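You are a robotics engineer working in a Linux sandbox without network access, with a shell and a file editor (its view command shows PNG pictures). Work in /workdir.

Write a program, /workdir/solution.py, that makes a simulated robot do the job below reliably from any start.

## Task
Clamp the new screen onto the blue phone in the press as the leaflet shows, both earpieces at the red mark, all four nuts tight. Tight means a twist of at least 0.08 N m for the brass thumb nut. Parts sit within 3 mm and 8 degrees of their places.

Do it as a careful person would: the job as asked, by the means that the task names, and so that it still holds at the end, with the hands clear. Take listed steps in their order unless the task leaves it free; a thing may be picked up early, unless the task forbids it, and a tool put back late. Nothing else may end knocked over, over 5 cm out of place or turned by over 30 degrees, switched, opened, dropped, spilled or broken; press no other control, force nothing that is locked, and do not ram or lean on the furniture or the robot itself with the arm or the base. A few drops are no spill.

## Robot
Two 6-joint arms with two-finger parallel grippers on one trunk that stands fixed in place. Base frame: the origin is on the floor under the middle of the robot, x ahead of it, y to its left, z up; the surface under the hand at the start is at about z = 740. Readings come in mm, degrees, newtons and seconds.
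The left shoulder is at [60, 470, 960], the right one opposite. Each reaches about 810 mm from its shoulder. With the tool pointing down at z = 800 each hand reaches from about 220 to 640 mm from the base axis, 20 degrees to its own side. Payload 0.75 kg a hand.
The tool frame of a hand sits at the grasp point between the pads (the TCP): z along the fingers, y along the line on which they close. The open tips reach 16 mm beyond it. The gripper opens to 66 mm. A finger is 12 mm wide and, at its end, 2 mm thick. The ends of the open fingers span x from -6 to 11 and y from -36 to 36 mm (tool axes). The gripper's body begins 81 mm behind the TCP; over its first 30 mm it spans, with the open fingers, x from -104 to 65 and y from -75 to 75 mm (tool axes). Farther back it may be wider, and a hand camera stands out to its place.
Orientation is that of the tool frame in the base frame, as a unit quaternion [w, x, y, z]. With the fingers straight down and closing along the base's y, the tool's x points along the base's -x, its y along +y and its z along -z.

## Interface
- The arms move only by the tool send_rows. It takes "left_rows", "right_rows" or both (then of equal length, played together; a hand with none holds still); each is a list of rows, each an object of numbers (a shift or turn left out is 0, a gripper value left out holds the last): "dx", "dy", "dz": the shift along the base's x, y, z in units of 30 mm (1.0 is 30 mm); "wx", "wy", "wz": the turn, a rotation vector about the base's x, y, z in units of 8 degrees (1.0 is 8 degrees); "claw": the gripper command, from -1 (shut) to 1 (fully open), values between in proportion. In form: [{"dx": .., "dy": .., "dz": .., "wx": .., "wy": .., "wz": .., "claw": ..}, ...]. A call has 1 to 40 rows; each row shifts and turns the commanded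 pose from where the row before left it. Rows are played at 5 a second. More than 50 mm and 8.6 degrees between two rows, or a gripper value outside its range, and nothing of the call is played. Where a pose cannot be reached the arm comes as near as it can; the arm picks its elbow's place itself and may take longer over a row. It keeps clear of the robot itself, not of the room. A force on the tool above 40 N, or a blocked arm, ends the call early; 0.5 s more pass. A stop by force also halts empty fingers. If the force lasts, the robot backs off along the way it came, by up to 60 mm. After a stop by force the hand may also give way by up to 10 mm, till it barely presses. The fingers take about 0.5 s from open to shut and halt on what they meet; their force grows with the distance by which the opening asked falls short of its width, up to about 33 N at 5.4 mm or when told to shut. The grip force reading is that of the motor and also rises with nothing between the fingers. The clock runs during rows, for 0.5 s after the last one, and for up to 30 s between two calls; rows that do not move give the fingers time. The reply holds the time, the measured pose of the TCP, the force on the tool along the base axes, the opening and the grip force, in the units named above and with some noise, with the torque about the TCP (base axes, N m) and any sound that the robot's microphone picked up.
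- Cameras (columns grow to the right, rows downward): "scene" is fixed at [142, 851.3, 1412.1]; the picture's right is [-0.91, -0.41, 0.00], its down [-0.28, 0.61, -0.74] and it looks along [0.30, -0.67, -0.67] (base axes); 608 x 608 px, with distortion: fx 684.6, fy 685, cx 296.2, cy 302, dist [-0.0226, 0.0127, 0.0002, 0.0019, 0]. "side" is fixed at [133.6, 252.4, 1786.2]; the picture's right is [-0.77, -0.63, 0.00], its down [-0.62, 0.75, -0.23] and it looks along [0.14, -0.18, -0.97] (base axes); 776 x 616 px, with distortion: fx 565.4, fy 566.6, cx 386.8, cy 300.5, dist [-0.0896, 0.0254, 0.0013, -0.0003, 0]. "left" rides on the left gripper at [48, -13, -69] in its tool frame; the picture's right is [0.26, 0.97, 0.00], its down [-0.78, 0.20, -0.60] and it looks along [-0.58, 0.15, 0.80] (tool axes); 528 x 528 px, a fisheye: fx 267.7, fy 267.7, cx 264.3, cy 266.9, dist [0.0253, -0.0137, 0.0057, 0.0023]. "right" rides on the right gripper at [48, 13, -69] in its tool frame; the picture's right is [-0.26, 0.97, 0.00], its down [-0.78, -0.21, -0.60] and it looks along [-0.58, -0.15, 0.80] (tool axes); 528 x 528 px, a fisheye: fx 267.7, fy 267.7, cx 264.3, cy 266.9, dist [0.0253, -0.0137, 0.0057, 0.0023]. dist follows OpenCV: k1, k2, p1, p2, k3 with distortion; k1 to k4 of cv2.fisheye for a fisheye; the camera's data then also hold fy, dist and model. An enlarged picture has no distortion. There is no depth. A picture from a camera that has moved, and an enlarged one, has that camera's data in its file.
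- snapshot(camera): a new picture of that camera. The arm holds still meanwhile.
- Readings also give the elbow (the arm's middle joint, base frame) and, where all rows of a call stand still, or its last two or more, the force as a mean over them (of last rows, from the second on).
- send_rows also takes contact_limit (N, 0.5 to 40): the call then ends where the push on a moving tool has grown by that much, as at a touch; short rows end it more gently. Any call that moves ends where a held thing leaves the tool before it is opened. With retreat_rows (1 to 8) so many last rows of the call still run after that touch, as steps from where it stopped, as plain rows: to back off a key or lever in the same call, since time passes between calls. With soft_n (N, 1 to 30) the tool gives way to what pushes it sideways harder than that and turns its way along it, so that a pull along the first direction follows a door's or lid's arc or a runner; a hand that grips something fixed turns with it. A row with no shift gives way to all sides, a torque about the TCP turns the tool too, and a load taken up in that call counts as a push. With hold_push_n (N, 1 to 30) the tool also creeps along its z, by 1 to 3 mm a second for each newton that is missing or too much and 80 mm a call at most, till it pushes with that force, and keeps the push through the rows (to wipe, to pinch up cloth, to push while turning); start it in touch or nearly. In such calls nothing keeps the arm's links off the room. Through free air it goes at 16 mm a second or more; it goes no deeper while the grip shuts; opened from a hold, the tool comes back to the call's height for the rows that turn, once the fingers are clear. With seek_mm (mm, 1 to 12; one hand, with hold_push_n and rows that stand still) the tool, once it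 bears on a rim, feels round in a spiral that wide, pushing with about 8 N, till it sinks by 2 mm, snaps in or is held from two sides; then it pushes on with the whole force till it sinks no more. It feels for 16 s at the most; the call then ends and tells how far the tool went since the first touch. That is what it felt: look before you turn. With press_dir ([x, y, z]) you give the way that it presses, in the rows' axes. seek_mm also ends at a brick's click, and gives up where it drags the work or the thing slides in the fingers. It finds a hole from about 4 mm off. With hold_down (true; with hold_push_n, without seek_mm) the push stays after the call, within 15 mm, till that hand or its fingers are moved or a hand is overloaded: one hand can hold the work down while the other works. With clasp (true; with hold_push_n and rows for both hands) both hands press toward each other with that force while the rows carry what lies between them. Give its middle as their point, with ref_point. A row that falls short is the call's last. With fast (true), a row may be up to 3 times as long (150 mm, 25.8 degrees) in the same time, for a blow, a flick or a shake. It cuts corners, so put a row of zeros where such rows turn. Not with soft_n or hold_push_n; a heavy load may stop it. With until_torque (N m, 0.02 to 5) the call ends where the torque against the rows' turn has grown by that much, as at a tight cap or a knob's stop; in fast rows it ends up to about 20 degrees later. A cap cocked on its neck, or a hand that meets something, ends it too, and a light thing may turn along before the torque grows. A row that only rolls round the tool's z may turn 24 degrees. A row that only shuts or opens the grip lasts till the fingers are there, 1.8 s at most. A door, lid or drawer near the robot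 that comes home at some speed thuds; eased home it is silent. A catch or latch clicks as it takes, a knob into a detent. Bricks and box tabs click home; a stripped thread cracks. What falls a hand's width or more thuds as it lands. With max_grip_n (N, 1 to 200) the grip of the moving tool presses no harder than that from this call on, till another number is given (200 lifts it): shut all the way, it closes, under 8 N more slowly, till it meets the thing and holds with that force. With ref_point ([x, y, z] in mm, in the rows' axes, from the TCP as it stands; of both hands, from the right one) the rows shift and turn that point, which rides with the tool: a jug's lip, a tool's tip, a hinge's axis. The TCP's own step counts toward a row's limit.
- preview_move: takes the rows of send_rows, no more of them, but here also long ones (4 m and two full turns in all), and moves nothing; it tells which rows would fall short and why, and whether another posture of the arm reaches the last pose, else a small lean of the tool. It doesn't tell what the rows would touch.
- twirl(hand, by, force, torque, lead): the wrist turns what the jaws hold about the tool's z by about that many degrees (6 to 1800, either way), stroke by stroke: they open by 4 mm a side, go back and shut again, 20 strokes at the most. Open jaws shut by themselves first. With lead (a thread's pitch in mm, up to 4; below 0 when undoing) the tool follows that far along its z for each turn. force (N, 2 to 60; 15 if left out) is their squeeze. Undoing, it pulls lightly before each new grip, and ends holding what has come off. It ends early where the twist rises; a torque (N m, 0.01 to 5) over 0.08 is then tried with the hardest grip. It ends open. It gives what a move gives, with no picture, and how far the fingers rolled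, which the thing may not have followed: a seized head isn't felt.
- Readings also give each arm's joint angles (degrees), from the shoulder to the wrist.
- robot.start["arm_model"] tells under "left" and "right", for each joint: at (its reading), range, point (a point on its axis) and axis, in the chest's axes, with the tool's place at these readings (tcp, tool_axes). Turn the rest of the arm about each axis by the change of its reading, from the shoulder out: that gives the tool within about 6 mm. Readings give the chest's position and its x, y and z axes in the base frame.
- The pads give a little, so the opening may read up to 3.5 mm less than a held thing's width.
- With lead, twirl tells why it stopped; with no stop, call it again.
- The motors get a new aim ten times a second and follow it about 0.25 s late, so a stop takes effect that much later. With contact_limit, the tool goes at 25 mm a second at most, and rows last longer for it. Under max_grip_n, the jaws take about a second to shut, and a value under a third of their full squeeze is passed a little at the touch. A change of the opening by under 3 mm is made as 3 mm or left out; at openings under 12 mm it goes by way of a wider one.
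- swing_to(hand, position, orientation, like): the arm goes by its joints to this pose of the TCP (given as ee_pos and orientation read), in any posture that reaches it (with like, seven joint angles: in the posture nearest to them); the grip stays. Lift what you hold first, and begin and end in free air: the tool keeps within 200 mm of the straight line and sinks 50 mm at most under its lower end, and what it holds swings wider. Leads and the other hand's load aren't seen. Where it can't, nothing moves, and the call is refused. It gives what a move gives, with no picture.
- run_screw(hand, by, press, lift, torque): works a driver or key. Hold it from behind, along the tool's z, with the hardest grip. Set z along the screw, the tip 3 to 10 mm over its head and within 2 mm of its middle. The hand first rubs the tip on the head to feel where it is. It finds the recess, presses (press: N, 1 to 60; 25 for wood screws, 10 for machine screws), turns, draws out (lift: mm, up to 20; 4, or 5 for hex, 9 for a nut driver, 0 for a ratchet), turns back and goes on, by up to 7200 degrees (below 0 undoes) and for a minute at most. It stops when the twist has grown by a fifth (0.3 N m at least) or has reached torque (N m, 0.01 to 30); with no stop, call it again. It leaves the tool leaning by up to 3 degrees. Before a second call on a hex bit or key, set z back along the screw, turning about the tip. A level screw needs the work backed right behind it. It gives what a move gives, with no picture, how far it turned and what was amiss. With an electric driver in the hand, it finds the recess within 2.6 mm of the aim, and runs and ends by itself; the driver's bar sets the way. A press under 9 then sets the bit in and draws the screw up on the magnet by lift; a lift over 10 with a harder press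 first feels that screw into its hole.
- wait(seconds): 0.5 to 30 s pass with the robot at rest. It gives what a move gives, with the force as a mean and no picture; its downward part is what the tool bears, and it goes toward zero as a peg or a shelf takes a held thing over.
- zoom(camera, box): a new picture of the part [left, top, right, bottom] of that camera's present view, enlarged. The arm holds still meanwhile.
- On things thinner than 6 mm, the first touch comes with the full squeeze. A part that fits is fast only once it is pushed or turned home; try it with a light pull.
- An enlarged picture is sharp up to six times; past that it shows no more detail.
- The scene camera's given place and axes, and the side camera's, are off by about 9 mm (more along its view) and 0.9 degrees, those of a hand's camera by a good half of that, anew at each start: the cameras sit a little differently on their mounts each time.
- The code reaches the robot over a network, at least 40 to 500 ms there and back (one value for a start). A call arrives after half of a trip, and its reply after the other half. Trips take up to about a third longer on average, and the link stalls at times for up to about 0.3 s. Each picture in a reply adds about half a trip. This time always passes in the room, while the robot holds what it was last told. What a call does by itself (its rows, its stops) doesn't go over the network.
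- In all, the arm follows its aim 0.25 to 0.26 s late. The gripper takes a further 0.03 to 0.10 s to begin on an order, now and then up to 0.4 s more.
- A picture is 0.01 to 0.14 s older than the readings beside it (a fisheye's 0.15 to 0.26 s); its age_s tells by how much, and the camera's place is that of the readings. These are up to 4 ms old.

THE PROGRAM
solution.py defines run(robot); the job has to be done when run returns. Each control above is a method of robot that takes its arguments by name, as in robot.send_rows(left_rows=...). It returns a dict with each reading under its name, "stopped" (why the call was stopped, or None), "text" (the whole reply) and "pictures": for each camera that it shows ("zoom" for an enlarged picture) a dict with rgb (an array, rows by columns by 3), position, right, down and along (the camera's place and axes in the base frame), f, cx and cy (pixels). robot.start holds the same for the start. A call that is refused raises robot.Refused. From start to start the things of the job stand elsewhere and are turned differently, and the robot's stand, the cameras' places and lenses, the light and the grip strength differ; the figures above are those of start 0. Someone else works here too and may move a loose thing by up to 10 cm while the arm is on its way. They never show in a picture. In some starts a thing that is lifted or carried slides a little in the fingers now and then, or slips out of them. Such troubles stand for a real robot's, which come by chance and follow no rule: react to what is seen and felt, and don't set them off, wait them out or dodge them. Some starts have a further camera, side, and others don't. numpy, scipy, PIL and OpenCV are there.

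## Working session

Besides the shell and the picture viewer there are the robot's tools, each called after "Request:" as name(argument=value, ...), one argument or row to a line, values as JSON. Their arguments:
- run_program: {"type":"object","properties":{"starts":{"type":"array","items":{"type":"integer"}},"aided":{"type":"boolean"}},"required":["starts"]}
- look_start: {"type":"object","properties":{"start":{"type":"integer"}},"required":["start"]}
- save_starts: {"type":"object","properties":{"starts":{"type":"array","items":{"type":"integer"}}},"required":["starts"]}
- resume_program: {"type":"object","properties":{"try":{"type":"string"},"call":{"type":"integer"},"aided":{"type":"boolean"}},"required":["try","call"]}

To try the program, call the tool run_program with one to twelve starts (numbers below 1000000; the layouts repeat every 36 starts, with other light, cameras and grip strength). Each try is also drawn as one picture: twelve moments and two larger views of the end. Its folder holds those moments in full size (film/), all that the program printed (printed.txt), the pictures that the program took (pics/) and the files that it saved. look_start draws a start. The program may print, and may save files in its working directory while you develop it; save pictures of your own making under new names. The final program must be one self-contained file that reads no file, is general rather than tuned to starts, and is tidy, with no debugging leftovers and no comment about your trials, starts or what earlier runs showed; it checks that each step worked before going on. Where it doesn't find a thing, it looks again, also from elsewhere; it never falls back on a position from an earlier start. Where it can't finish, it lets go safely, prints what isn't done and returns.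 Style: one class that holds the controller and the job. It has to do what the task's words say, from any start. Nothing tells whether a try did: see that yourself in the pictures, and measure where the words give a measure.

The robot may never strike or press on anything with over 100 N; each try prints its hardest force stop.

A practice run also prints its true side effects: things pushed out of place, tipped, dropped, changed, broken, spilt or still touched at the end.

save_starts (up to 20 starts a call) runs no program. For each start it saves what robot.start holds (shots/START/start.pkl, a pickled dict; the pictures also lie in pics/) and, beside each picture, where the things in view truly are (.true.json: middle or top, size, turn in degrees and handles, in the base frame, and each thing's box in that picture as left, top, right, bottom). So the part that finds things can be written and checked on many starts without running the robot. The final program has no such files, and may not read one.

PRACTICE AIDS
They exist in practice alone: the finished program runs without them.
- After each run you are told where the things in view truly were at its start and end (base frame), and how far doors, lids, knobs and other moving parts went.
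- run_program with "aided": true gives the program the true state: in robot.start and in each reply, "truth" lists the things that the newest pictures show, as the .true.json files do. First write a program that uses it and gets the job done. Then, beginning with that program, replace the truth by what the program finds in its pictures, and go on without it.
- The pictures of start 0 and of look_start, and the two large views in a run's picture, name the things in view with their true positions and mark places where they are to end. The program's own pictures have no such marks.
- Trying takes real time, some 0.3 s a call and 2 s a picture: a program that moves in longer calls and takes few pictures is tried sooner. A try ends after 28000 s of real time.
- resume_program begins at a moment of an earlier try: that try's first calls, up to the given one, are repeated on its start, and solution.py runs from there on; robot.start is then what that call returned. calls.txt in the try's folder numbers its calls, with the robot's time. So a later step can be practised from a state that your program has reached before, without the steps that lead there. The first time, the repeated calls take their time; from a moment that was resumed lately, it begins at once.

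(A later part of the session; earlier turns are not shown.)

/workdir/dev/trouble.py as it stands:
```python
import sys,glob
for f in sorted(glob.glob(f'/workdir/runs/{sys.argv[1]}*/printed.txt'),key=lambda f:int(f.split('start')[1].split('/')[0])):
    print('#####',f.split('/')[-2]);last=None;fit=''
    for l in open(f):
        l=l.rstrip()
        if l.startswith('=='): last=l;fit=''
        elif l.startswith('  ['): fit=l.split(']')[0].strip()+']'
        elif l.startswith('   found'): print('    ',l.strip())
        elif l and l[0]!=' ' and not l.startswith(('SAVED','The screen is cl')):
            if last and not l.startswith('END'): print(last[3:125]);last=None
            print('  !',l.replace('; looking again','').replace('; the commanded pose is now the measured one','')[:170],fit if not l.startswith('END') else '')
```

Request:
run_program(
  starts=[39,42,45,49,52,44,37,7,14,15,17,36],
)

```text
start 39: the program ran to its end; ended at 1665 s after 920 calls; force stops 0; side effects: none; picture: runs/051_start39/film.png
truly, at the start (base frame, mm): screen press middle [559.0, 93.0, 772.0], turned -97.0 degrees; orange corner stop middle [440.0, 408.0, 752.0], turned -8.0 degrees; orange corner stop middle [403.0, 34.0, 752.0], turned 164.0 degrees; orange corner stop middle [388.0, 469.0, 752.0], turned -123.0 degrees; orange corner stop middle [399.0, 100.0, 752.0], turned 45.0 degrees; green rubber pad middle [634.0, 429.0, 754.0], turned -102.0 degrees; open blue phone middle [616.0, 345.0, 757.0], turned -102.0 degrees; white screen bezel middle [597.0, 261.0, 754.0], turned -102.0 degrees; new phone screen middle [564.0, -44.0, 754.0], turned -90.0 degrees; yellow rubber pad middle [564.0, -130.0, 756.0], turned -90.0 degrees;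 pressure plate middle [564.0, -216.0, 758.0], turned -90.0 degrees; red clamp bar middle [370.0, 218.0, 745.0], turned -72.0 degrees; red clamp bar middle [557.0, -294.0, 745.0], turned 170.0 degrees; brass thumb nut middle [405.0, -42.0, 747.0], turned 112.0 degrees; brass thumb nut middle [322.0, -46.0, 747.0], turned 97.0 degrees; brass thumb nut middle [430.0, -98.0, 747.0], turned -57.0 degrees
truly, at the end (base frame, mm): screen press middle [410.0, 95.0, 772.0], turned -81.0 degrees; orange corner stop middle [468.0, 135.0, 766.0], turned 10.0 degrees; orange corner stop middle [343.0, 115.0, 766.0], turned 100.0 degrees; orange corner stop middle [353.0, 55.0, 766.0], turned -171.0 degrees; orange corner stop middle [477.0, 75.0, 766.0], turned -81.0 degrees; green rubber pad middle [411.0, 95.0, 755.0], turned 99.0 degrees; open blue phone middle [411.0, 95.0, 761.0], turned -81.0 degrees; white screen bezel middle [411.0, 94.0, 765.0], turned 99.0 degrees; new phone screen middle [410.0, 95.0, 767.0], turned -81.0 degrees; yellow rubber pad middle [411.0, 95.0, 772.0], turned -81.0 degrees; pressure plate middle [410.0, 95.0, 779.0], turned 99.0 degrees; red clamp bar middle [440.0, 100.0, 789.0], turned -81.0 degrees; red clamp bar middle [381.0, 90.0, 789.0], turned -81.0 degrees; brass thumb nut middle [447.0, 56.0, 809.0], turned 121.0 degrees; brass thumb nut middle [404.0, 51.0, 761.0], turned 45.0 degrees; brass thumb nut middle [433.0, 143.0, 809.0], turned -55.0 degrees

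start 42: the program ran to its end; ended at 2937 s after 1763 calls; force stops 2, the hardest at 40 N; side effects: none; picture: runs/051_start42/film.png
truly, at the start (base frame, mm): screen press middle [533.0, 53.0, 772.0], turned -90.0 degrees; orange corner stop middle [382.0, 322.0, 752.0], turned 145.0 degrees; orange corner stop middle [481.0, 288.0, 752.0], turned -91.0 degrees; orange corner stop middle [400.0, 52.0, 752.0], turned -73.0 degrees; orange corner stop middle [389.0, 233.0, 752.0], turned 137.0 degrees; green rubber pad middle [618.0, 365.0, 754.0], turned -85.0 degrees; open blue phone middle [626.0, 279.0, 757.0], turned -85.0 degrees; white screen bezel middle [633.0, 193.0, 754.0], turned -85.0 degrees; new phone screen middle [603.0, -97.0, 754.0], turned -99.0 degrees; yellow rubber pad middle [589.0, -182.0, 756.0], turned -99.0 degrees; pressure plate middle [575.0, -267.0, 758.0], turned -99.0 degrees; red clamp bar middle [371.0, 154.0, 745.0], turned -155.0 degrees; red clamp bar middle [395.0, -361.0, 745.0], turned -178.0 degrees; brass thumb nut middle [331.0, 39.0, 747.0], turned 78.0 degrees; brass thumb nut middle [398.0, -30.0, 747.0], turned 99.0 degrees; brass thumb nut middle [411.0, -238.0, 747.0], turned -113.0 degrees
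truly, at the end (base frame, mm): screen press middle [512.0, 57.0, 772.0], turned -90.0 degrees; orange corner stop middle [575.0, 27.0, 766.0], turned -89.0 degrees; orange corner stop middle [575.0, 88.0, 766.0], turned 0.0 degrees; orange corner stop middle [449.0, 88.0, 766.0], turned 92.0 degrees; orange corner stop middle [449.0, 26.0, 766.0], turned 179.0 degrees; green rubber pad middle [512.0, 57.0, 755.0], turned -89.0 degrees; open blue phone middle [512.0, 57.0, 761.0], turned -90.0 degrees; white screen bezel middle [512.0, 57.0, 765.0], turned 90.0 degrees; new phone screen middle [512.0, 58.0, 767.0], turned -90.0 degrees; yellow rubber pad middle [512.0, 58.0, 771.0], turned -90.0 degrees; pressure plate middle [512.0, 56.0, 779.0], turned 90.0 degrees; red clamp bar middle [482.0, 56.0, 789.0], turned -90.0 degrees; red clamp bar middle [542.0, 57.0, 789.0], turned 90.0 degrees; brass thumb nut middle [482.0, 13.0, 803.0], turned 64.0 degrees; brass thumb nut middle [541.0, 101.0, 803.0], turned 102.0 degrees; brass thumb nut middle [542.0, 13.0, 803.0], turned -82.0 degrees

start 45: the program ran to its end; ended at 1939 s after 1348 calls; force stops 1, the hardest at 40 N; side effects: none; picture: runs/051_start45/film.png
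truly, at the start (base frame, mm): screen press middle [484.0, 107.0, 772.0], turned -86.0 degrees; orange corner stop middle [336.0, 361.0, 752.0], turned 57.0 degrees; orange corner stop middle [425.0, 314.0, 752.0], turned -58.0 degrees; orange corner stop middle [323.0, 265.0, 752.0], turned 77.0 degrees; orange corner stop middle [348.0, 418.0, 752.0], turned -33.0 degrees; green rubber pad middle [574.0, 442.0, 754.0], turned -86.0 degrees; open blue phone middle [579.0, 356.0, 757.0], turned -86.0 degrees; white screen bezel middle [585.0, 270.0, 754.0], turned -86.0 degrees; new phone screen middle [529.0, -90.0, 754.0], turned -99.0 degrees; yellow rubber pad middle [516.0, -175.0, 756.0], turned -99.0 degrees; pressure plate middle [503.0, -260.0, 758.0], turned -99.0 degrees; red clamp bar middle [304.0, 4.0, 745.0], turned -172.0 degrees; red clamp bar middle [325.0, -286.0, 745.0], turned -176.0 degrees; brass thumb nut middle [284.0, -86.0, 747.0], turned -83.0 degrees; brass thumb nut middle [389.0, -90.0, 747.0], turned 141.0 degrees; brass thumb nut middle [346.0, -180.0, 747.0], turned -81.0 degrees
truly, at the end (base frame, mm): screen press middle [454.0, 99.0, 772.0], turned -77.0 degrees; orange corner stop middle [522.0, 83.0, 766.0], turned -77.0 degrees; orange corner stop middle [508.0, 143.0, 766.0], turned 15.0 degrees; orange corner stop middle [399.0, 54.0, 766.0], turned -167.0 degrees; orange corner stop middle [385.0, 114.0, 766.0], turned 103.0 degrees; green rubber pad middle [454.0, 99.0, 755.0], turned -76.0 degrees; open blue phone middle [454.0, 98.0, 761.0], turned -77.0 degrees; white screen bezel middle [455.0, 98.0, 765.0], turned -77.0 degrees; new phone screen middle [453.0, 98.0, 767.0], turned -77.0 degrees; yellow rubber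 pad middle [454.0, 99.0, 772.0], turned -77.0 degrees; pressure plate middle [455.0, 98.0, 780.0], turned -77.0 degrees; red clamp bar middle [484.0, 105.0, 790.0], turned 103.0 degrees; red clamp bar middle [425.0, 91.0, 789.0], turned 103.0 degrees; brass thumb nut middle [473.0, 148.0, 803.0], turned -80.0 degrees; brass thumb nut middle [415.0, 135.0, 803.0], turned 147.0 degrees; brass thumb nut middle [493.0, 63.0, 803.0], turned -68.0 degrees

start 49: the program ran to its end; ended at 2642 s after 1608 calls; force stops 1, the hardest at 40 N; side effects: none; picture: runs/051_start49/film.png
truly, at the start (base frame, mm): screen press middle [538.0, -17.0, 772.0], turned -91.0 degrees; orange corner stop middle [405.0, 305.0, 752.0], turned 56.0 degrees; orange corner stop middle [392.0, 212.0, 752.0], turned 102.0 degrees; orange corner stop middle [374.0, 65.0, 752.0], turned -127.0 degrees; orange corner stop middle [436.0, 104.0, 752.0], turned -73.0 degrees; green rubber pad middle [578.0, 304.0, 754.0], turned -76.0 degrees; open blue phone middle [599.0, 221.0, 757.0], turned -76.0 degrees; white screen bezel middle [621.0, 138.0, 754.0], turned -76.0 degrees; new phone screen middle [623.0, -166.0, 754.0], turned -106.0 degrees; yellow rubber pad middle [600.0, -249.0, 756.0], turned -106.0 degrees; pressure plate middle [576.0, -332.0, 758.0], turned -106.0 degrees; red clamp bar middle [366.0, -128.0, 745.0], turned -101.0 degrees; red clamp bar middle [373.0, -390.0, 745.0], turned -19.0 degrees; brass thumb nut middle [441.0, -164.0, 747.0], turned -155.0 degrees; brass thumb nut middle [323.0, -215.0, 747.0], turned -81.0 degrees; brass thumb nut middle [330.0, -284.0, 747.0], turned 104.0 degrees
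truly, at the end (base frame, mm): screen press middle [508.0, -17.0, 772.0], turned -100.0 degrees; orange corner stop middle [576.0, 2.0, 766.0], turned -11.0 degrees; orange corner stop middle [440.0, -36.0, 766.0], turned 171.0 degrees; orange corner stop middle [564.0, -58.0, 766.0], turned -99.0 degrees; orange corner stop middle [451.0, 25.0, 766.0], turned 80.0 degrees; green rubber pad middle [508.0, -17.0, 755.0], turned 80.0 degrees; open blue phone middle [508.0, -16.0, 761.0], turned -100.0 degrees; white screen bezel middle [508.0, -17.0, 765.0], turned -101.0 degrees; new phone screen middle [507.0, -17.0, 767.0], turned -101.0 degrees; yellow rubber pad middle [507.0, -17.0, 771.0], turned -101.0 degrees; pressure plate middle [507.0, -17.0, 779.0], turned 79.0 degrees; red clamp bar middle [538.0, -22.0, 789.0], turned -100.0 degrees; red clamp bar middle [479.0, -11.0, 789.0], turned 80.0 degrees; brass thumb nut middle [471.0, -55.0, 803.0], turned 132.0 degrees; brass thumb nut middle [530.0, -66.0, 803.0], turned -122.0 degrees; brass thumb nut middle [545.0, 21.0, 803.0], turned 90.0 degrees

start 52: the program ran to its end; ended at 5423 s after 3195 calls; force stops 0; side effects: none; picture: runs/051_start52/film.png
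truly, at the start (base frame, mm): screen press middle [501.0, 110.0, 772.0], turned -87.0 degrees; orange corner stop middle [391.0, 401.0, 752.0], turned -101.0 degrees; orange corner stop middle [398.0, 259.0, 752.0], turned 97.0 degrees; orange corner stop middle [357.0, 345.0, 752.0], turned 13.0 degrees; orange corner stop middle [292.0, 228.0, 752.0], turned -19.0 degrees; green rubber pad middle [524.0, 434.0, 754.0], turned -88.0 degrees; open blue phone middle [527.0, 348.0, 757.0], turned -88.0 degrees; white screen bezel middle [531.0, 262.0, 754.0], turned -88.0 degrees; new phone screen middle [500.0, -64.0, 754.0], turned -88.0 degrees; yellow rubber pad middle [503.0, -150.0, 756.0], turned -88.0 degrees; pressure plate middle [505.0, -236.0, 758.0], turned -88.0 degrees; red clamp bar middle [349.0, 122.0, 745.0], turned -91.0 degrees; red clamp bar middle [334.0, -210.0, 745.0], turned 88.0 degrees; brass thumb nut middle [285.0, -19.0, 747.0], turned 97.0 degrees; brass thumb nut middle [356.0, -19.0, 747.0], turned -64.0 degrees; brass thumb nut middle [288.0, -79.0, 747.0], turned -92.0 degrees
truly, at the end (base frame, mm): screen press middle [375.0, 68.0, 772.0], turned -69.0 degrees; orange corner stop middle [327.0, 17.0, 766.0], turned -159.0 degrees; orange corner stop middle [423.0, 120.0, 766.0], turned 20.0 degrees; orange corner stop middle [305.0, 75.0, 766.0], turned 110.0 degrees; orange corner stop middle [445.0, 62.0, 766.0], turned -69.0 degrees; green rubber pad middle [375.0, 68.0, 755.0], turned -69.0 degrees; open blue phone middle [375.0, 68.0, 761.0], turned -70.0 degrees; white screen bezel middle [375.0, 68.0, 765.0], turned -69.0 degrees; new phone screen middle [375.0, 68.0, 767.0], turned -69.0 degrees; yellow rubber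 pad middle [375.0, 69.0, 772.0], turned -69.0 degrees; pressure plate middle [376.0, 69.0, 780.0], turned -69.0 degrees; red clamp bar middle [347.0, 58.0, 789.0], turned 111.0 degrees; red clamp bar middle [403.0, 79.0, 790.0], turned -69.0 degrees; brass thumb nut middle [270.0, 11.0, 752.0], turned 0.0 degrees; brass thumb nut middle [363.0, 17.0, 809.0], turned -37.0 degrees; brass thumb nut middle [388.0, 120.0, 809.0], turned -65.0 degrees

start 44: the program ran to its end; ended at 2446 s after 1292 calls; force stops 1, the hardest at 40 N; side effects: none; picture: runs/051_start44/film.png
truly, at the start (base frame, mm): screen press middle [465.0, -4.0, 772.0], turned -97.0 degrees; orange corner stop middle [432.0, -125.0, 752.0], turned -80.0 degrees; orange corner stop middle [294.0, 174.0, 752.0], turned -48.0 degrees; orange corner stop middle [305.0, 249.0, 752.0], turned -34.0 degrees; orange corner stop middle [318.0, 34.0, 752.0], turned 21.0 degrees; green rubber pad middle [428.0, 321.0, 754.0], turned -79.0 degrees; open blue phone middle [444.0, 237.0, 757.0], turned -79.0 degrees; white screen bezel middle [460.0, 152.0, 754.0], turned -79.0 degrees; new phone screen middle [556.0, -166.0, 754.0], turned -93.0 degrees; yellow rubber pad middle [552.0, -252.0, 756.0], turned -93.0 degrees; pressure plate middle [547.0, -337.0, 758.0], turned -93.0 degrees; red clamp bar middle [313.0, -167.0, 745.0], turned -131.0 degrees; red clamp bar middle [336.0, -322.0, 745.0], turned -83.0 degrees; brass thumb nut middle [312.0, -88.0, 747.0], turned -98.0 degrees; brass thumb nut middle [416.0, -244.0, 747.0], turned 167.0 degrees; brass thumb nut middle [400.0, -187.0, 747.0], turned -144.0 degrees
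truly, at the end (base frame, mm): screen press middle [450.0, -13.0, 772.0], turned -100.0 degrees; orange corner stop middle [382.0, -32.0, 766.0], turned 170.0 degrees; orange corner stop middle [517.0, 6.0, 766.0], turned -9.0 degrees; orange corner stop middle [507.0, -54.0, 766.0], turned -99.0 degrees; orange corner stop middle [393.0, 28.0, 766.0], turned 81.0 degrees; green rubber pad middle [450.0, -13.0, 755.0], turned -100.0 degrees; open blue phone middle [450.0, -12.0, 761.0], turned -100.0 degrees; white screen bezel middle [450.0, -13.0, 765.0], turned -100.0 degrees; new phone screen middle [449.0, -13.0, 767.0], turned -100.0 degrees; yellow rubber pad middle [450.0, -13.0, 771.0], turned -101.0 degrees; pressure plate middle [449.0, -14.0, 779.0], turned -100.0 degrees; red clamp bar middle [420.0, -7.0, 789.0], turned -99.0 degrees; red clamp bar middle [479.0, -18.0, 790.0], turned 80.0 degrees; brass thumb nut middle [428.0, 36.0, 803.0], turned -113.0 degrees; brass thumb nut middle [413.0, -51.0, 803.0], turned 147.0 degrees; brass thumb nut middle [472.0, -61.0, 803.0], turned -157.0 degrees

start 37: the program ran to its end; ended at 2364 s after 1200 calls; force stops 0; side effects: none; picture: runs/051_start37/film.png
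truly, at the start (base frame, mm): screen press middle [465.0, 55.0, 772.0], turned 88.0 degrees; orange corner stop middle [285.0, 391.0, 752.0], turned -97.0 degrees; orange corner stop middle [362.0, 326.0, 752.0], turned -169.0 degrees; orange corner stop middle [401.0, 206.0, 752.0], turned 124.0 degrees; orange corner stop middle [289.0, 197.0, 752.0], turned 169.0 degrees; green rubber pad middle [532.0, 368.0, 754.0], turned -81.0 degrees; open blue phone middle [546.0, 283.0, 757.0], turned -81.0 degrees; white screen bezel middle [559.0, 198.0, 754.0], turned -81.0 degrees; new phone screen middle [527.0, -89.0, 754.0], turned -80.0 degrees; yellow rubber pad middle [542.0, -173.0, 756.0], turned -80.0 degrees; pressure plate middle [557.0, -258.0, 758.0], turned -80.0 degrees; red clamp bar middle [280.0, -296.0, 745.0], turned 95.0 degrees; red clamp bar middle [352.0, -310.0, 745.0], turned -96.0 degrees; brass thumb nut middle [363.0, -86.0, 747.0], turned 153.0 degrees; brass thumb nut middle [322.0, -157.0, 747.0], turned 174.0 degrees; brass thumb nut middle [293.0, -54.0, 747.0], turned 147.0 degrees
truly, at the end (base frame, mm): screen press middle [434.0, 51.0, 772.0], turned 88.0 degrees; orange corner stop middle [496.0, 18.0, 766.0], turned -91.0 degrees; orange corner stop middle [498.0, 79.0, 766.0], turned -2.0 degrees; orange corner stop middle [370.0, 22.0, 766.0], turned 179.0 degrees; orange corner stop middle [372.0, 83.0, 766.0], turned 88.0 degrees; green rubber pad middle [434.0, 51.0, 755.0], turned 89.0 degrees; open blue phone middle [435.0, 50.0, 761.0], turned 88.0 degrees; white screen bezel middle [434.0, 51.0, 765.0], turned 89.0 degrees; new phone screen middle [433.0, 50.0, 767.0], turned 88.0 degrees; yellow rubber pad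 middle [434.0, 51.0, 772.0], turned -92.0 degrees; pressure plate middle [434.0, 51.0, 779.0], turned -92.0 degrees; red clamp bar middle [465.0, 49.0, 789.0], turned -92.0 degrees; red clamp bar middle [404.0, 52.0, 790.0], turned 89.0 degrees; brass thumb nut middle [403.0, 7.0, 803.0], turned 6.0 degrees; brass thumb nut middle [406.0, 95.0, 803.0], turned 98.0 degrees; brass thumb nut middle [466.0, 94.0, 803.0], turned -27.0 degrees

start 7: the program ran to its end; ended at 2090 s after 1296 calls; force stops 1, the hardest at 40 N; side effects: none; picture: runs/051_start7/film.png
truly, at the start (base frame, mm): screen press middle [473.0, -2.0, 772.0], turned -93.0 degrees; orange corner stop middle [347.0, -40.0, 752.0], turned 169.0 degrees; orange corner stop middle [377.0, 113.0, 752.0], turned -52.0 degrees; orange corner stop middle [321.0, 309.0, 752.0], turned 36.0 degrees; orange corner stop middle [294.0, 223.0, 752.0], turned 6.0 degrees; green rubber pad middle [563.0, 316.0, 754.0], turned -110.0 degrees; open blue phone middle [533.0, 235.0, 757.0], turned -110.0 degrees; white screen bezel middle [503.0, 154.0, 754.0], turned -110.0 degrees; new phone screen middle [558.0, -184.0, 754.0], turned -100.0 degrees; yellow rubber pad middle [544.0, -269.0, 756.0], turned -100.0 degrees; pressure plate middle [529.0, -354.0, 758.0], turned -100.0 degrees; red clamp bar middle [285.0, -10.0, 745.0], turned 80.0 degrees; red clamp bar middle [294.0, -319.0, 745.0], turned 127.0 degrees; brass thumb nut middle [368.0, -105.0, 747.0], turned 0.0 degrees; brass thumb nut middle [386.0, -167.0, 747.0], turned -23.0 degrees; brass thumb nut middle [301.0, -176.0, 747.0], turned -63.0 degrees
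truly, at the end (base frame, mm): screen press middle [482.0, -5.0, 772.0], turned -96.0 degrees; orange corner stop middle [541.0, -42.0, 766.0], turned -96.0 degrees; orange corner stop middle [415.0, -29.0, 766.0], turned 174.0 degrees; orange corner stop middle [548.0, 19.0, 766.0], turned -5.0 degrees; orange corner stop middle [422.0, 32.0, 766.0], turned 84.0 degrees; green rubber pad middle [482.0, -5.0, 755.0], turned -95.0 degrees; open blue phone middle [482.0, -5.0, 761.0], turned -96.0 degrees; white screen bezel middle [482.0, -5.0, 765.0], turned -97.0 degrees; new phone screen middle [481.0, -5.0, 767.0], turned -96.0 degrees; yellow rubber pad middle [481.0, -4.0, 772.0], turned 84.0 degrees; pressure plate middle [481.0, -5.0, 779.0], turned 84.0 degrees; red clamp bar middle [452.0, -1.0, 789.0], turned 84.0 degrees; red clamp bar middle [511.0, -8.0, 789.0], turned 84.0 degrees; brass thumb nut middle [447.0, -45.0, 803.0], turned 9.0 degrees; brass thumb nut middle [516.0, 36.0, 803.0], turned -26.0 degrees; brass thumb nut middle [507.0, -52.0, 803.0], turned -64.0 degrees

start 14: the program ran to its end; ended at 2121 s after 1498 calls; force stops 1, the hardest at 40 N; side effects: none; picture: runs/051_start14/film.png
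truly, at the start (base frame, mm): screen press middle [530.0, 48.0, 772.0], turned -82.0 degrees; orange corner stop middle [346.0, 235.0, 752.0], turned 84.0 degrees; orange corner stop middle [412.0, 178.0, 752.0], turned 157.0 degrees; orange corner stop middle [336.0, 362.0, 752.0], turned -144.0 degrees; orange corner stop middle [436.0, 414.0, 752.0], turned -149.0 degrees; green rubber pad middle [583.0, 368.0, 754.0], turned -97.0 degrees; open blue phone middle [572.0, 283.0, 757.0], turned -97.0 degrees; white screen bezel middle [561.0, 197.0, 754.0], turned -97.0 degrees; new phone screen middle [623.0, -107.0, 754.0], turned -99.0 degrees; yellow rubber pad middle [609.0, -192.0, 756.0], turned -99.0 degrees; pressure plate middle [595.0, -277.0, 758.0], turned -99.0 degrees; red clamp bar middle [355.0, -69.0, 745.0], turned -162.0 degrees; red clamp bar middle [342.0, -301.0, 745.0], turned -75.0 degrees; brass thumb nut middle [426.0, -219.0, 747.0], turned 69.0 degrees; brass thumb nut middle [482.0, -101.0, 747.0], turned 103.0 degrees; brass thumb nut middle [355.0, -140.0, 747.0], turned 146.0 degrees
truly, at the end (base frame, mm): screen press middle [516.0, 53.0, 772.0], turned -86.0 degrees; orange corner stop middle [577.0, 87.0, 766.0], turned 3.0 degrees; orange corner stop middle [451.0, 79.0, 766.0], turned 94.0 degrees; orange corner stop middle [580.0, 26.0, 766.0], turned -86.0 degrees; orange corner stop middle [455.0, 18.0, 766.0], turned -176.0 degrees; green rubber pad middle [515.0, 53.0, 755.0], turned 94.0 degrees; open blue phone middle [515.0, 53.0, 761.0], turned -87.0 degrees; white screen bezel middle [515.0, 53.0, 765.0], turned 94.0 degrees; new phone screen middle [516.0, 52.0, 767.0], turned -86.0 degrees; yellow rubber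 pad middle [516.0, 53.0, 772.0], turned -86.0 degrees; pressure plate middle [515.0, 53.0, 779.0], turned -86.0 degrees; red clamp bar middle [485.0, 50.0, 789.0], turned -86.0 degrees; red clamp bar middle [546.0, 54.0, 789.0], turned 94.0 degrees; brass thumb nut middle [543.0, 99.0, 803.0], turned 16.0 degrees; brass thumb nut middle [489.0, 7.0, 803.0], turned 42.0 degrees; brass thumb nut middle [483.0, 95.0, 803.0], turned 146.0 degrees

start 15: the program ran to its end; ended at 2075 s after 1344 calls; force stops 0; side effects: none; picture: runs/051_start15/film.png
truly, at the start (base frame, mm): screen press middle [444.0, 63.0, 772.0], turned -87.0 degrees; orange corner stop middle [593.0, 109.0, 752.0], turned 162.0 degrees; orange corner stop middle [309.0, 338.0, 752.0], turned 146.0 degrees; orange corner stop middle [282.0, 109.0, 752.0], turned 74.0 degrees; orange corner stop middle [333.0, 420.0, 752.0], turned -118.0 degrees; green rubber pad middle [481.0, 390.0, 754.0], turned -82.0 degrees; open blue phone middle [493.0, 304.0, 757.0], turned -82.0 degrees; white screen bezel middle [505.0, 219.0, 754.0], turned -82.0 degrees; new phone screen middle [557.0, -80.0, 754.0], turned -96.0 degrees; yellow rubber pad middle [548.0, -166.0, 756.0], turned -96.0 degrees; pressure plate middle [539.0, -251.0, 758.0], turned -96.0 degrees; red clamp bar middle [338.0, -148.0, 745.0], turned -100.0 degrees; red clamp bar middle [370.0, -338.0, 745.0], turned 3.0 degrees; brass thumb nut middle [302.0, -2.0, 747.0], turned -176.0 degrees; brass thumb nut middle [389.0, -119.0, 747.0], turned -70.0 degrees; brass thumb nut middle [382.0, -56.0, 747.0], turned -142.0 degrees
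truly, at the end (base frame, mm): screen press middle [467.0, 69.0, 772.0], turned -82.0 degrees; orange corner stop middle [534.0, 47.0, 766.0], turned -83.0 degrees; orange corner stop middle [526.0, 107.0, 766.0], turned 9.0 degrees; orange corner stop middle [409.0, 30.0, 766.0], turned -174.0 degrees; orange corner stop middle [401.0, 91.0, 766.0], turned 99.0 degrees; green rubber pad middle [468.0, 68.0, 755.0], turned -82.0 degrees; open blue phone middle [468.0, 69.0, 761.0], turned -83.0 degrees; white screen bezel middle [468.0, 68.0, 765.0], turned -82.0 degrees; new phone screen middle [468.0, 69.0, 767.0], turned -83.0 degrees; yellow rubber pad middle [468.0, 69.0, 772.0], turned -83.0 degrees; pressure plate middle [468.0, 68.0, 779.0], turned 98.0 degrees; red clamp bar middle [497.0, 73.0, 789.0], turned -83.0 degrees; red clamp bar middle [438.0, 65.0, 789.0], turned 97.0 degrees; brass thumb nut middle [491.0, 116.0, 803.0], turned 48.0 degrees; brass thumb nut middle [503.0, 29.0, 803.0], turned -78.0 degrees; brass thumb nut middle [443.0, 21.0, 803.0], turned -141.0 degrees

start 17: the program ran to its end; ended at 9 s after 7 calls; force stops 0; side effects: none; picture: runs/051_start17/film.png
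truly, at the start (base frame, mm): screen press middle [540.0, 141.0, 772.0], turned -93.0 degrees; orange corner stop middle [375.0, 470.0, 752.0], turned 54.0 degrees; orange corner stop middle [453.0, 280.0, 752.0], turned -23.0 degrees; orange corner stop middle [365.0, 375.0, 752.0], turned -57.0 degrees; orange corner stop middle [398.0, 244.0, 752.0], turned 16.0 degrees; green rubber pad middle [635.0, 480.0, 754.0], turned -97.0 degrees; open blue phone middle [625.0, 395.0, 757.0], turned -97.0 degrees; white screen bezel middle [615.0, 310.0, 754.0], turned -97.0 degrees; new phone screen middle [566.0, -29.0, 754.0], turned -101.0 degrees; yellow rubber pad middle [550.0, -114.0, 756.0], turned -101.0 degrees; pressure plate middle [533.0, -198.0, 758.0], turned -101.0 degrees; red clamp bar middle [376.0, 108.0, 745.0], turned 86.0 degrees; red clamp bar middle [329.0, -111.0, 745.0], turned -81.0 degrees; brass thumb nut middle [377.0, -6.0, 747.0], turned -161.0 degrees; brass thumb nut middle [404.0, -65.0, 747.0], turned -117.0 degrees; brass thumb nut middle [405.0, -184.0, 747.0], turned -70.0 degrees
truly, at the end (base frame, mm): screen press middle [540.0, 141.0, 772.0], turned -93.0 degrees; orange corner stop middle [375.0, 470.0, 752.0], turned 54.0 degrees; orange corner stop middle [453.0, 280.0, 752.0], turned -23.0 degrees; orange corner stop middle [365.0, 375.0, 752.0], turned -57.0 degrees; orange corner stop middle [398.0, 244.0, 752.0], turned 16.0 degrees; green rubber pad middle [635.0, 480.0, 754.0], turned -97.0 degrees; open blue phone middle [625.0, 395.0, 757.0], turned -97.0 degrees; white screen bezel middle [615.0, 310.0, 754.0], turned -97.0 degrees; new phone screen middle [566.0, -29.0, 754.0], turned -101.0 degrees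; yellow rubber pad middle [550.0, -114.0, 756.0], turned -101.0 degrees; pressure plate middle [533.0, -198.0, 758.0], turned -101.0 degrees; red clamp bar middle [376.0, 108.0, 745.0], turned 86.0 degrees; red clamp bar middle [329.0, -111.0, 745.0], turned -81.0 degrees; brass thumb nut middle [377.0, -6.0, 747.0], turned -161.0 degrees; brass thumb nut middle [404.0, -65.0, 747.0], turned -117.0 degrees; brass thumb nut middle [405.0, -184.0, 747.0], turned -70.0 degrees

start 36: the program ran to its end; ended at 2246 s after 1318 calls; force stops 0; side effects: none; picture: runs/051_start36/film.png
truly, at the start (base frame, mm): screen press middle [367.0, 159.0, 772.0], turned -83.0 degrees; orange corner stop middle [312.0, 404.0, 752.0], turned 45.0 degrees; orange corner stop middle [301.0, 509.0, 752.0], turned 17.0 degrees; orange corner stop middle [296.0, 338.0, 752.0], turned 31.0 degrees; orange corner stop middle [315.0, 285.0, 752.0], turned 89.0 degrees; green rubber pad middle [468.0, 497.0, 754.0], turned -89.0 degrees; open blue phone middle [469.0, 411.0, 757.0], turned -89.0 degrees; white screen bezel middle [471.0, 325.0, 754.0], turned -89.0 degrees; new phone screen middle [503.0, -24.0, 754.0], turned -82.0 degrees; yellow rubber pad middle [515.0, -109.0, 756.0], turned -82.0 degrees; pressure plate middle [528.0, -194.0, 758.0], turned -82.0 degrees; red clamp bar middle [248.0, -30.0, 745.0], turned -110.0 degrees; red clamp bar middle [295.0, -220.0, 745.0], turned -108.0 degrees; brass thumb nut middle [315.0, -2.0, 747.0], turned -62.0 degrees; brass thumb nut middle [366.0, -6.0, 747.0], turned -130.0 degrees; brass thumb nut middle [347.0, -64.0, 747.0], turned 68.0 degrees
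truly, at the end (base frame, mm): screen press middle [363.0, 159.0, 772.0], turned -101.0 degrees; orange corner stop middle [419.0, 117.0, 766.0], turned -100.0 degrees; orange corner stop middle [307.0, 201.0, 766.0], turned 80.0 degrees; orange corner stop middle [296.0, 140.0, 766.0], turned 167.0 degrees; orange corner stop middle [431.0, 177.0, 766.0], turned -11.0 degrees; green rubber pad middle [363.0, 159.0, 755.0], turned -100.0 degrees; open blue phone middle [363.0, 159.0, 761.0], turned -101.0 degrees; white screen bezel middle [364.0, 159.0, 765.0], turned -102.0 degrees; new phone screen middle [363.0, 158.0, 767.0], turned -101.0 degrees; yellow rubber pad middle [363.0, 159.0, 772.0], turned -101.0 degrees; pressure plate middle [363.0, 158.0, 779.0], turned -101.0 degrees; red clamp bar middle [392.0, 153.0, 789.0], turned -101.0 degrees; red clamp bar middle [334.0, 165.0, 789.0], turned -101.0 degrees; brass thumb nut middle [384.0, 110.0, 803.0], turned -87.0 degrees; brass thumb nut middle [401.0, 196.0, 803.0], turned 160.0 degrees; brass thumb nut middle [325.0, 121.0, 803.0], turned 59.0 degrees
```

```bash
cd /workdir; python3 dev/trouble.py 051 | cut -c1-210 | awk '/051_start52/{f=1} /#####/{if($0!~/start52/)f=0} {if(f){n++; if(n>26)next}; print}'
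```

```text
##### 051_start7
t896 clamp bar R x0 (2, 0, 0, 0) cost 13 from [ 345. -210.  740.   90.] slot [-30.   0.  31.  90.]
  ! the clamp bar is not where it was [71]
     found clamp bar [ 347.2 -273.1  740.     0.     0.    89.1] 0.94
t2004 pull left [382.34  11.95  -7.9 ] -> [447.15  10.73 -10.27]
  ! the left arm was stopped: stopped in row 2 (left hand): the force on the tool passed its limit at 40 N (the readings are from after the stop) 
  ! END t 2089.7 calls 1296 cpu 107 rss 176 
##### 051_start14
t182 thumb nut R x0 (3, 270, 0, 0) cost 41 from [482. -99. 740.   1.] to [ 480. -150.    0.]
  ! the press is not where it was [5]
t237 screen R x-0 (-6.5, 180, 35, 0) cost 155 from [ 622. -105.  752.   -9.] to [ 465. -315.  120.]
  ! the press is not where it was [8]
  ! the press is not where it was [9]
  ! the press is not where it was [10]
  ! the press is not where it was [11]
  ! the press is not where it was [12]
  ! the press is not where it was [13]
  ! the press is not where it was [14]
  ! the press is not where it was [15]
t896 screen R x4 (0, 0, -7, 0) cost 66 from [ 465. -315.  740.  120.] slot [ 0.  0. 12.  0.]
  ! the screen is not where it was [65]
     found screen [ 474.8 -312.8  740.     0.     0.   119.1] 0.96
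t2086 pull left [457.02  54.76   5.42] -> [521.97  55.43   4.13]
  ! the left arm was stopped: stopped in row 3 (left hand): the force on the tool passed its limit at 40 N (the readings are from after the stop) 
  ! END t 2120.9 calls 1498 cpu 146 rss 167 
##### 051_start15
  ! END t 2075.3 calls 1344 cpu 129 rss 168 
##### 051_start17
  ! Traceback (most recent call last): 
  ! ValueError: operands could not be broadcast together with shapes (0,) (6,) 
  ! END t 8.7 calls 7 cpu 1 rss 122 
##### 051_start36
t287 thumb nut R x-3 (3, 30, 0, 0) cost 47 from [320.  -1. 740.   1.] to [255. -90.   0.]
  ! the thumb nut is not where it was [5]
     found thumb nut [337.8  61.2 740.    0.    0.    0.9] 0.87
t1101 thumb nut L x0 (3, 270, 0, 0) cost 12 from [360. 315. 740.   0.] slot [ 30. -44.  48.   0.]
  ! the left arm was stopped: stopped in row 7 (left hand): the held thing left the tool [91]
     found thumb nut [354.1 310.1 740.    0.    0.    2.4] 1.0
  ! END t 2245.7 calls 1318 cpu 106 rss 168 
##### 051_start37
t360 corner stop L x4 (7, 0, 0, 0) cost 13 from [389. 205. 740. -57.] slot [ 70.  38.   0. 180.]
  ! the corner stop is not where it was [5]
     found corner stop [377.  276.4 740.    0.    0.  -57.7] 0.76
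t965 pressure plate R x7 (0.5, 0, -14, 0) cost 48 from [ 551. -263.  752.    9.] slot [  0.   0.  21. 180.]
  ! the right arm does not reach [73]
     found pressure plate [ 549.  -264.   750.     0.2   -0.7    9.4] 1.0
  ! END t 2363.9 calls 1200 cpu 143 rss 171 
##### 051_start39
t1310 thumb nut L x0 (3, 270, 0, 0) cost 10 from [330. -15. 740.   0.] slot [ 30. -44.  48.   0.]
  ! the left arm was stopped: stopped in row 9 (left hand): the held thing left the tool [102]
     found thumb nut [395.7  -9.8 740.    0.    0.   -0.4] 0.91
t1356 thumb nut L x0 (3, 270, 0, 0) cost 14 from [396. -10. 740.  -0.] slot [ 30. -44.  48.   0.]
  ! the thumb nut is not in its place [111]
     found thumb nut [409.8  49.6 737.3  -6.1  -5.7  -0.3] 0.56
t1595 thumb nut L x-2 (3, 60, 0, 0) cost 11 from [330. -15. 740.   0.] slot [-30. -44.  48.   0.]
  ! Stopped because there is no way to get the thumb nut into the press. Not done: fitting the thumb nuts, tightening the nuts, putting the press back. [135]
  ! END t 1664.6 calls 920 cpu 160 rss 168 
##### 051_start42
t384 pull right [531.6   47.63   0.57] -> [477.72  37.7  -15.53]
  ! the right arm was stopped: stopped in row 3 (right hand): the held thing left the tool 
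t745 corner stop L x7 (7, 90, 21, 0) cost 60 from [375. 313. 740. -34.] slot [ 70. -38.   0.  90.]
  ! the corner stop is not where it was [33]
     found corner stop [341.7 364.4 740.    0.    0.  -34.1] 0.89
t942 bezel L x17 (-6.5, 0, -21, 0) cost 86 from [633. 187. 752.   5.] slot [ 0.  0. 10.  0.]
  ! the left arm was stopped: stopped in row 5 (left hand): the held thing left the tool [66]
     found bezel [423.1  18.8 771.9 -12.8  -1.9 164.8] 0.86
t1224 yellow pad R x-7 (-3.5, 0, 7, 0) cost 32 from [ 587. -188.  752.  171.] slot [  0.   0.  15. 180.]
  ! the yellow pad does not go between the stops [97]
     found yellow pad [ 585.6 -189.3  751.3    0.5    0.1  170.5] 1.0
t1858 tighten right [ 30. -44.  48.]
  ! the right arm was stopped: stopped in row 2 (right hand): the held thing left the tool [158]
t2249 tighten left [-30.  44.  48.]
  ! the left arm was stopped: stopped in row 2 (left hand): the held thing left the tool [176]
t2847 pull left [422.24  26.63  -5.81] -> [482.14  48.09   0.72]
  ! the left arm was stopped: stopped in row 2 (left hand): the force on the tool passed its limit at 40 N (the readings are from after the stop) 
t2901 pull left [464.57  44.95  -0.78] -> [529.56  44.83  -1.02]
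  ! the left arm was stopped: stopped in row 2 (left hand): the force on the tool passed its limit at 40 N (the readings are from after the stop) 
  ! END t 2936.8 calls 1763 cpu 156 rss 171 
##### 051_start44
t360 corner stop L x4 (7, 180, 0, 0) cost 13 from [330. 195. 740.  30.] slot [-70. -38.   0.   0.]
  ! the corner stop is not where it was [5]
     found corner stop [333.2 122.5 740.    0.    0.   22.4] 0.91
t2404 pull right [411.21  10.58  -9.58] -> [471.53 -12.3   -5.74]
  ! the right arm was stopped: stopped in row 3 (right hand): the force on the tool passed its limit at 40 N (the readings are from after the stop) 
  ! END t 2445.3 calls 1292 cpu 88 rss 170 
##### 051_start45
t670 screen R x10 (-6.5, 0, -14, 0) cost 55 from [536. -91. 752.  -9.] slot [ 0.  0. 12.  0.]
  ! the right arm was stopped: stopped in row 5 (right hand): the held thing left the tool [50]
     found screen [533.8 -91.1 751.1  -0.2  -0.   -9.4] 0.98
t854 clamp bar R x0 (2, 0, 0, 0) cost 24 from [ 331. -286.  740.    4.] slot [-30.   0.  31. -90.]
  ! the right arm was stopped: stopped in row 7 (right hand): the held thing left the tool [76]
     found clamp bar [ 331.5 -280.9  740.     0.     0.     5.7] 0.99
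t1908 pull left [422.95  82.96  12.37] -> [483.3  106.61  14.77]
  ! the left arm was stopped: stopped in row 2 (left hand): the force on the tool passed its limit at 40 N (the readings are from after the stop) 
  ! END t 1939.2 calls 1348 cpu 109 rss 174 
##### 051_start49
t813 screen R x22 (-6.5, 0, -28, 0) cost 111 from [ 625. -168.  752.  -16.] slot [ 0.  0. 12.  0.]
  ! the screen does not go between the stops [70]
     found screen [ 625.5 -171.6  749.8   -0.2   -0.5  -16.3] 0.96
t1430 thumb nut R x-0 (3, 90, 0, 0) cost 10 from [ 445. -287.  740.   -1.] slot [-30. -44.  48.   0.]
  ! the right arm does not reach [117]
     found thumb nut [ 441.  -285.9  740.     0.     0.     0.4] 0.99
t2134 tighten left [30. 44. 48.]
  ! the left arm was stopped: stopped in row 2 (left hand): the held thing left the tool [166]
t2607 pull right [463.03 -33.84  -3.12] -> [522.63 -12.78 -10.47]
  ! the right arm was stopped: stopped in row 2 (right hand): the force on the tool passed its limit at 40 N (the readings are from after the stop) 
  ! END t 2641.9 calls 1608 cpu 154 rss 168 
##### 051_start52
t431 corner stop L x4 (7, 180, 0, 0) cost 13 from [395. 261. 740. -82.] slot [ 70.  38.   0. 180.]
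  ! the corner stop has slipped [13]
     found corner stop [396.2 261.6 740.    0.    0.  -84.4] 0.85
t931 clamp bar L x0 (2, 0, 0, 0) cost 17 from [330. 300. 740.   0.] slot [ 30.   0.  31. -90.]
  ! the left arm was stopped: stopped in row 16 (left hand): the held thing left the tool [79]
     found clamp bar [414.5  80.4 785.8   8.1  -5.8 122.4] 0.92
t1108 thumb nut R x-0 (3, 90, 0, 0) cost 44 from [345. -90. 740.   0.] to [270. -45.   0.]
  ! the right arm was stopped: stopped in row 7 (right hand): the held thing left the tool [100]
     found thumb nut [325.5 -57.9 740.    0.    0.   -0.1] 0.9
t1148 thumb nut L x0 (3, 270, 0, 0) cost 18 from [326. -58. 740.  -0.] slot [ 30. -44.  48.   0.]
  ! the thumb nut is not in its place [107]
     found thumb nut [423.3  21.2 783.6 -14.7  -4.2   0.4] 0.84
t1266 thumb nut L x-0 (3, 90, 0, 0) cost 10 from [423.  21. 784.   0.] slot [ 30. -44.  48.  60.]
  ! the thumb nut is not where it was [110]
     found thumb nut [423.9  22.1 785.2 -16.3  -6.1   0.1] 0.83
t1359 thumb nut L x-0 (3, 90, 0, 0) cost 10 from [424.  22. 785.   0.] slot [ 30. -44.  48. 180.]
  ! the thumb nut is not where it was [113]
     found thumb nut [423.9  22.5 785.  -15.8  -6.6   0.2] 0.85
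t1452 thumb nut L x-2 (3, 300, 0, 0) cost 11 from [424.  22. 785.   0.] slot [ 30. -44.  48.   0.]
  ! the thumb nut is not in its place [123]
     found thumb nut [408.5 -68.9 739.7   0.7  -0.3   0.3] 0.56
t1723 thumb nut R x-3 (3, 0, 0, 0) cost 48 from [409. -69. 740.   0.] to [285. -60.   0.]
  ! the thumb nut is not where it was [149]
     found thumb nut [411.6 -71.2 736.5  -4.4 -10.3   0.6] 0.55
t1852 thumb nut R x-3 (3, 0, 7, 0) cost 68 from [412. -71. 736.   1.] to [270.   0.   0.]
```

```bash
cd /workdir; grep -v '^$' runs/051_start17/printed.txt | tail -30 | cut -c1-200; echo; grep -v '^$' runs/051_start39/printed.txt | awk '/t1310/{f=1} f' | cut -c1-190 | head -70
```

```text
Traceback (most recent call last):
  File "solution.py", line 6, in run
    try: j.work()
         ~~~~~~^^
  File "/workdir/dev/job.py", line 1532, in work
    steps[0][1]()
    ~~~~~~~~~~~^^
  File "/workdir/dev/job.py", line 1517, in prepare
    self.study_press(hand, 6)
    ~~~~~~~~~~~~~~~~^^^^^^^^^
  File "/workdir/dev/job.py", line 902, in study_press
    postures = np.array([joints_for(hand.side, pose) for pose in views]) * POSTURE
               ~~~~~~~~~~~~~~~~~~~~~~~~~~~~~~~~~~~~~~~~~~~~~~~~~~~~~~~~~~^~~~~~~~~
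ValueError: operands could not be broadcast together with shapes (0,) (6,) 
END t 8.7 calls 7 cpu 1 rss 122

== t1310 thumb nut L x0 (3, 270, 0, 0) cost 10 from [330. -15. 740.   0.] slot [ 30. -44.  48.   0.]
  [101] t1325 locate thumb  1.00/89 [-1.3  2.7  1.   0.   0.  -3.2]
   shut 22.4 32.7
  [102] t1336 check_hold thumb  0.99/55 [-0.1  0.3  0.   0.1 -0.   0.3]
the left arm was stopped: stopped in row 9 (left hand): the held thing left the tool; the commanded pose is now the measured one; looking again
   sight True [414.84  93.8    9.06]
   found thumb nut [395.7  -9.8 740.    0.    0.   -0.4] 0.91
SAVED c747 t 1355.7 call 747
== t1356 thumb nut L x0 (3, 270, 0, 0) cost 14 from [396. -10. 740.  -0.] slot [ 30. -44.  48.   0.]
  [103] t1365 locate thumb  0.74/67 [-0.2  1.4 -1.5  0.  -0.   2.4]
   shut 22.4 32.9
  [104] t1374 check_hold thumb  0.31/19 [ 0.2 -1.3 -1.8 -0.  -0.   0. ]
  [105] t1374 check_hold thumb  0.55/31 [ 0.9  0.6 -0.3 12.7 -1.8 -2.6]
  [106] t1379 check_hold thumb  0.68/38 [-0.1  0.   0.   0.1  0.1 -0.4]
  [107] t1379 check_hold thumb  0.75/44 [ 0.2 -6.2 -4.7 -3.6  2.3  0.9]
  [108] t1379 aim_at press 0.78/147 [-0.1 -0.   0.3 -0.   0.1  0. ]
     settle  [-0.2  0.6  6.7 -0.1  0.2 -0.1] [ 8. -7. -6.]
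     lower   [-0.6 -0.1  0.7 -0.2  0.4  0.1] [-2.  3.  6.]
     wiggle  [-0.2 -0.5  0.7 -0.1  0.4  0. ] [-7.  7.  6.]
  [109] t1394 check_hold thumb  0.68/38 [ 0.  -0.2 -0.1  0.2  0.1 -0.1]
  [110] t1394 check_hold thumb  0.78/46 [ 0.2 -5.6 -4.3 -3.   2.5  0.9]
  [111] t1398 locate thumb  0.12/11 [ 1.1  0.7 -0.  -0.   0.  -0. ]
the thumb nut is not in its place; looking again
   sight True [414.74  93.72   9.04]
   found thumb nut [409.8  49.6 737.3  -6.1  -5.7  -0.3] 0.56
SAVED c784 t 1412.9 call 784
== t1413 thumb nut R x-0 (3, 90, 0, 0) cost 43 from [410. -44. 740.  -0.] to [375. -15.   0.]
  [112] t1429 locate thumb  1.00/90 [-0.3 -1.4  0.6  0.  -0.  -3.1]
   shut 22.8 33.3
  [113] t1438 check_hold thumb  0.87/59 [ 0.4 -0.4 -0.3 -0.  -0.1  1.1]
SAVED c801 t 1447.9 call 801
== t1448 thumb nut L x-2 (3, 60, 0, 0) cost 11 from [375. -15. 740.   0.] slot [ 30. -44.  48.   0.]
  [114] t1461 locate thumb  1.00/88 [-0.9  3.3  1.4  0.  -0.   1. ]
   shut 22.4 33.0
  [115] t1473 check_hold thumb  1.00/54 [ 0.5 -1.3  0.4 -0.1  0.1  0.9]
  [116] t1478 check_hold thumb  1.00/54 [ 0.2  0.6 -1.  -0.2  0.1  0.7]
  [117] t1478 aim_at press 0.76/70 [-0.3  0.3  0.2 -0.2  0.2  0.1]
     settle  [ 0.2 -0.1  5.7  0.   0.   0.1] [-2.  2.  3.]
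     lower   [0.4 0.3 0.4 0.1 0.  0.1] [-10.  10.   4.]
     wiggle  [0.5 0.4 0.3 0.2 0.1 0.1] [ 6. -5. 10.]
  [118] t1485 check_hold thumb  1.00/54 [-0.6 -0.4 -0.4 -0.   0.2  0.3]
  [119] t1489 locate thumb  0.97/85 [-0.1  0.1 -0.3 -0.   0.   4.6]
SAVED c827 t 1488.6 call 827
== t1489 thumb nut R x-0 (3, 90, 0, 0) cost 46 from [ 434. -100.  740.   -0.] to [375. -15.   0.]
  [120] t1504 locate thumb  0.95/87 [-0.1 -1.6  0.5  0.  -0.   3. ]
   shut 22.6 33.0
  [121] t1512 check_hold thumb  0.85/46 [ 0.9  1.9 -2.4 -0.2 -0.1  0.7]
SAVED c844 t 1522.0 call 844
== t1522 thumb nut L x-2 (3, 60, 0, 0) cost 11 from [375. -15. 740.   0.] slot [30. 44. 48.  0.]
  [122] t1535 locate thumb  0.97/85 [-2.   1.1  1.6 -0.   0.  -4.5]
   shut 22.8 33.0
  [123] t1546 check_hold thumb  0.88/59 [-0.6 -0.3  0.  -0.  -0.  -0.7]
  [124] t1551 check_hold thumb  0.94/58 [ 0.   0.3 -0.6 -0.2  0.1 -0.7]
  [125] t1551 aim_at press 0.80/126 [ 0.4  0.5  0.4 -0.4  0.4  0.1]
     settle  [ 0.6 -0.1  7.6 -0.1  0.1 -0.3] [-2.  1.  3.]
     lower   [-0.1 -0.3  0.6  0.1  0.2 -0.3] [-6.  6.  5.]
     wiggle  [ 0.1 -0.2  0.1  0.2  0.1 -0.2] [-7.  5.  7.]
  [126] t1558 check_hold thumb  0.97/55 [-0.5 -0.7  0.1 -0.1  0.1 -0.2]
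  [127] t1562 locate thumb  0.99/89 [-0.5 -1.3  0.9 -0.   0.  -2.8]
SAVED c869 t 1562.1 call 869
== t1562 thumb nut R x-0 (3, 90, 0, 0) cost 43 from [ 367. -202.  740.    1.] to [330. -15.   0.]
  [128] t1576 locate thumb  0.99/89 [ 0.1 -1.8  0.6  0.  -0.   4.9]
   shut 22.8 32.9
  [129] t1584 check_hold thumb  0.84/52 [ 0.8  1.  -1.8 -0.2  0.1  0.4]
SAVED c886 t 1595.0 call 886
== t1595 thumb nut L x-2 (3, 60, 0, 0) cost 11 from [330. -15. 740.   0.] slot [-30. -44.  48.   0.]
  [130] t1608 locate thumb  1.00/90 [-2.3  1.2  1.7 -0.   0.   1.9]
   shut 22.4 33.7
  [131] t1619 check_hold thumb  1.00/54 [-0.9  0.5  0.1 -0.   0.1 -1.1]
  [132] t1624 check_hold thumb  1.00/54 [ 0.1  0.7 -1.1 -0.1  0.2 -1.6]
```

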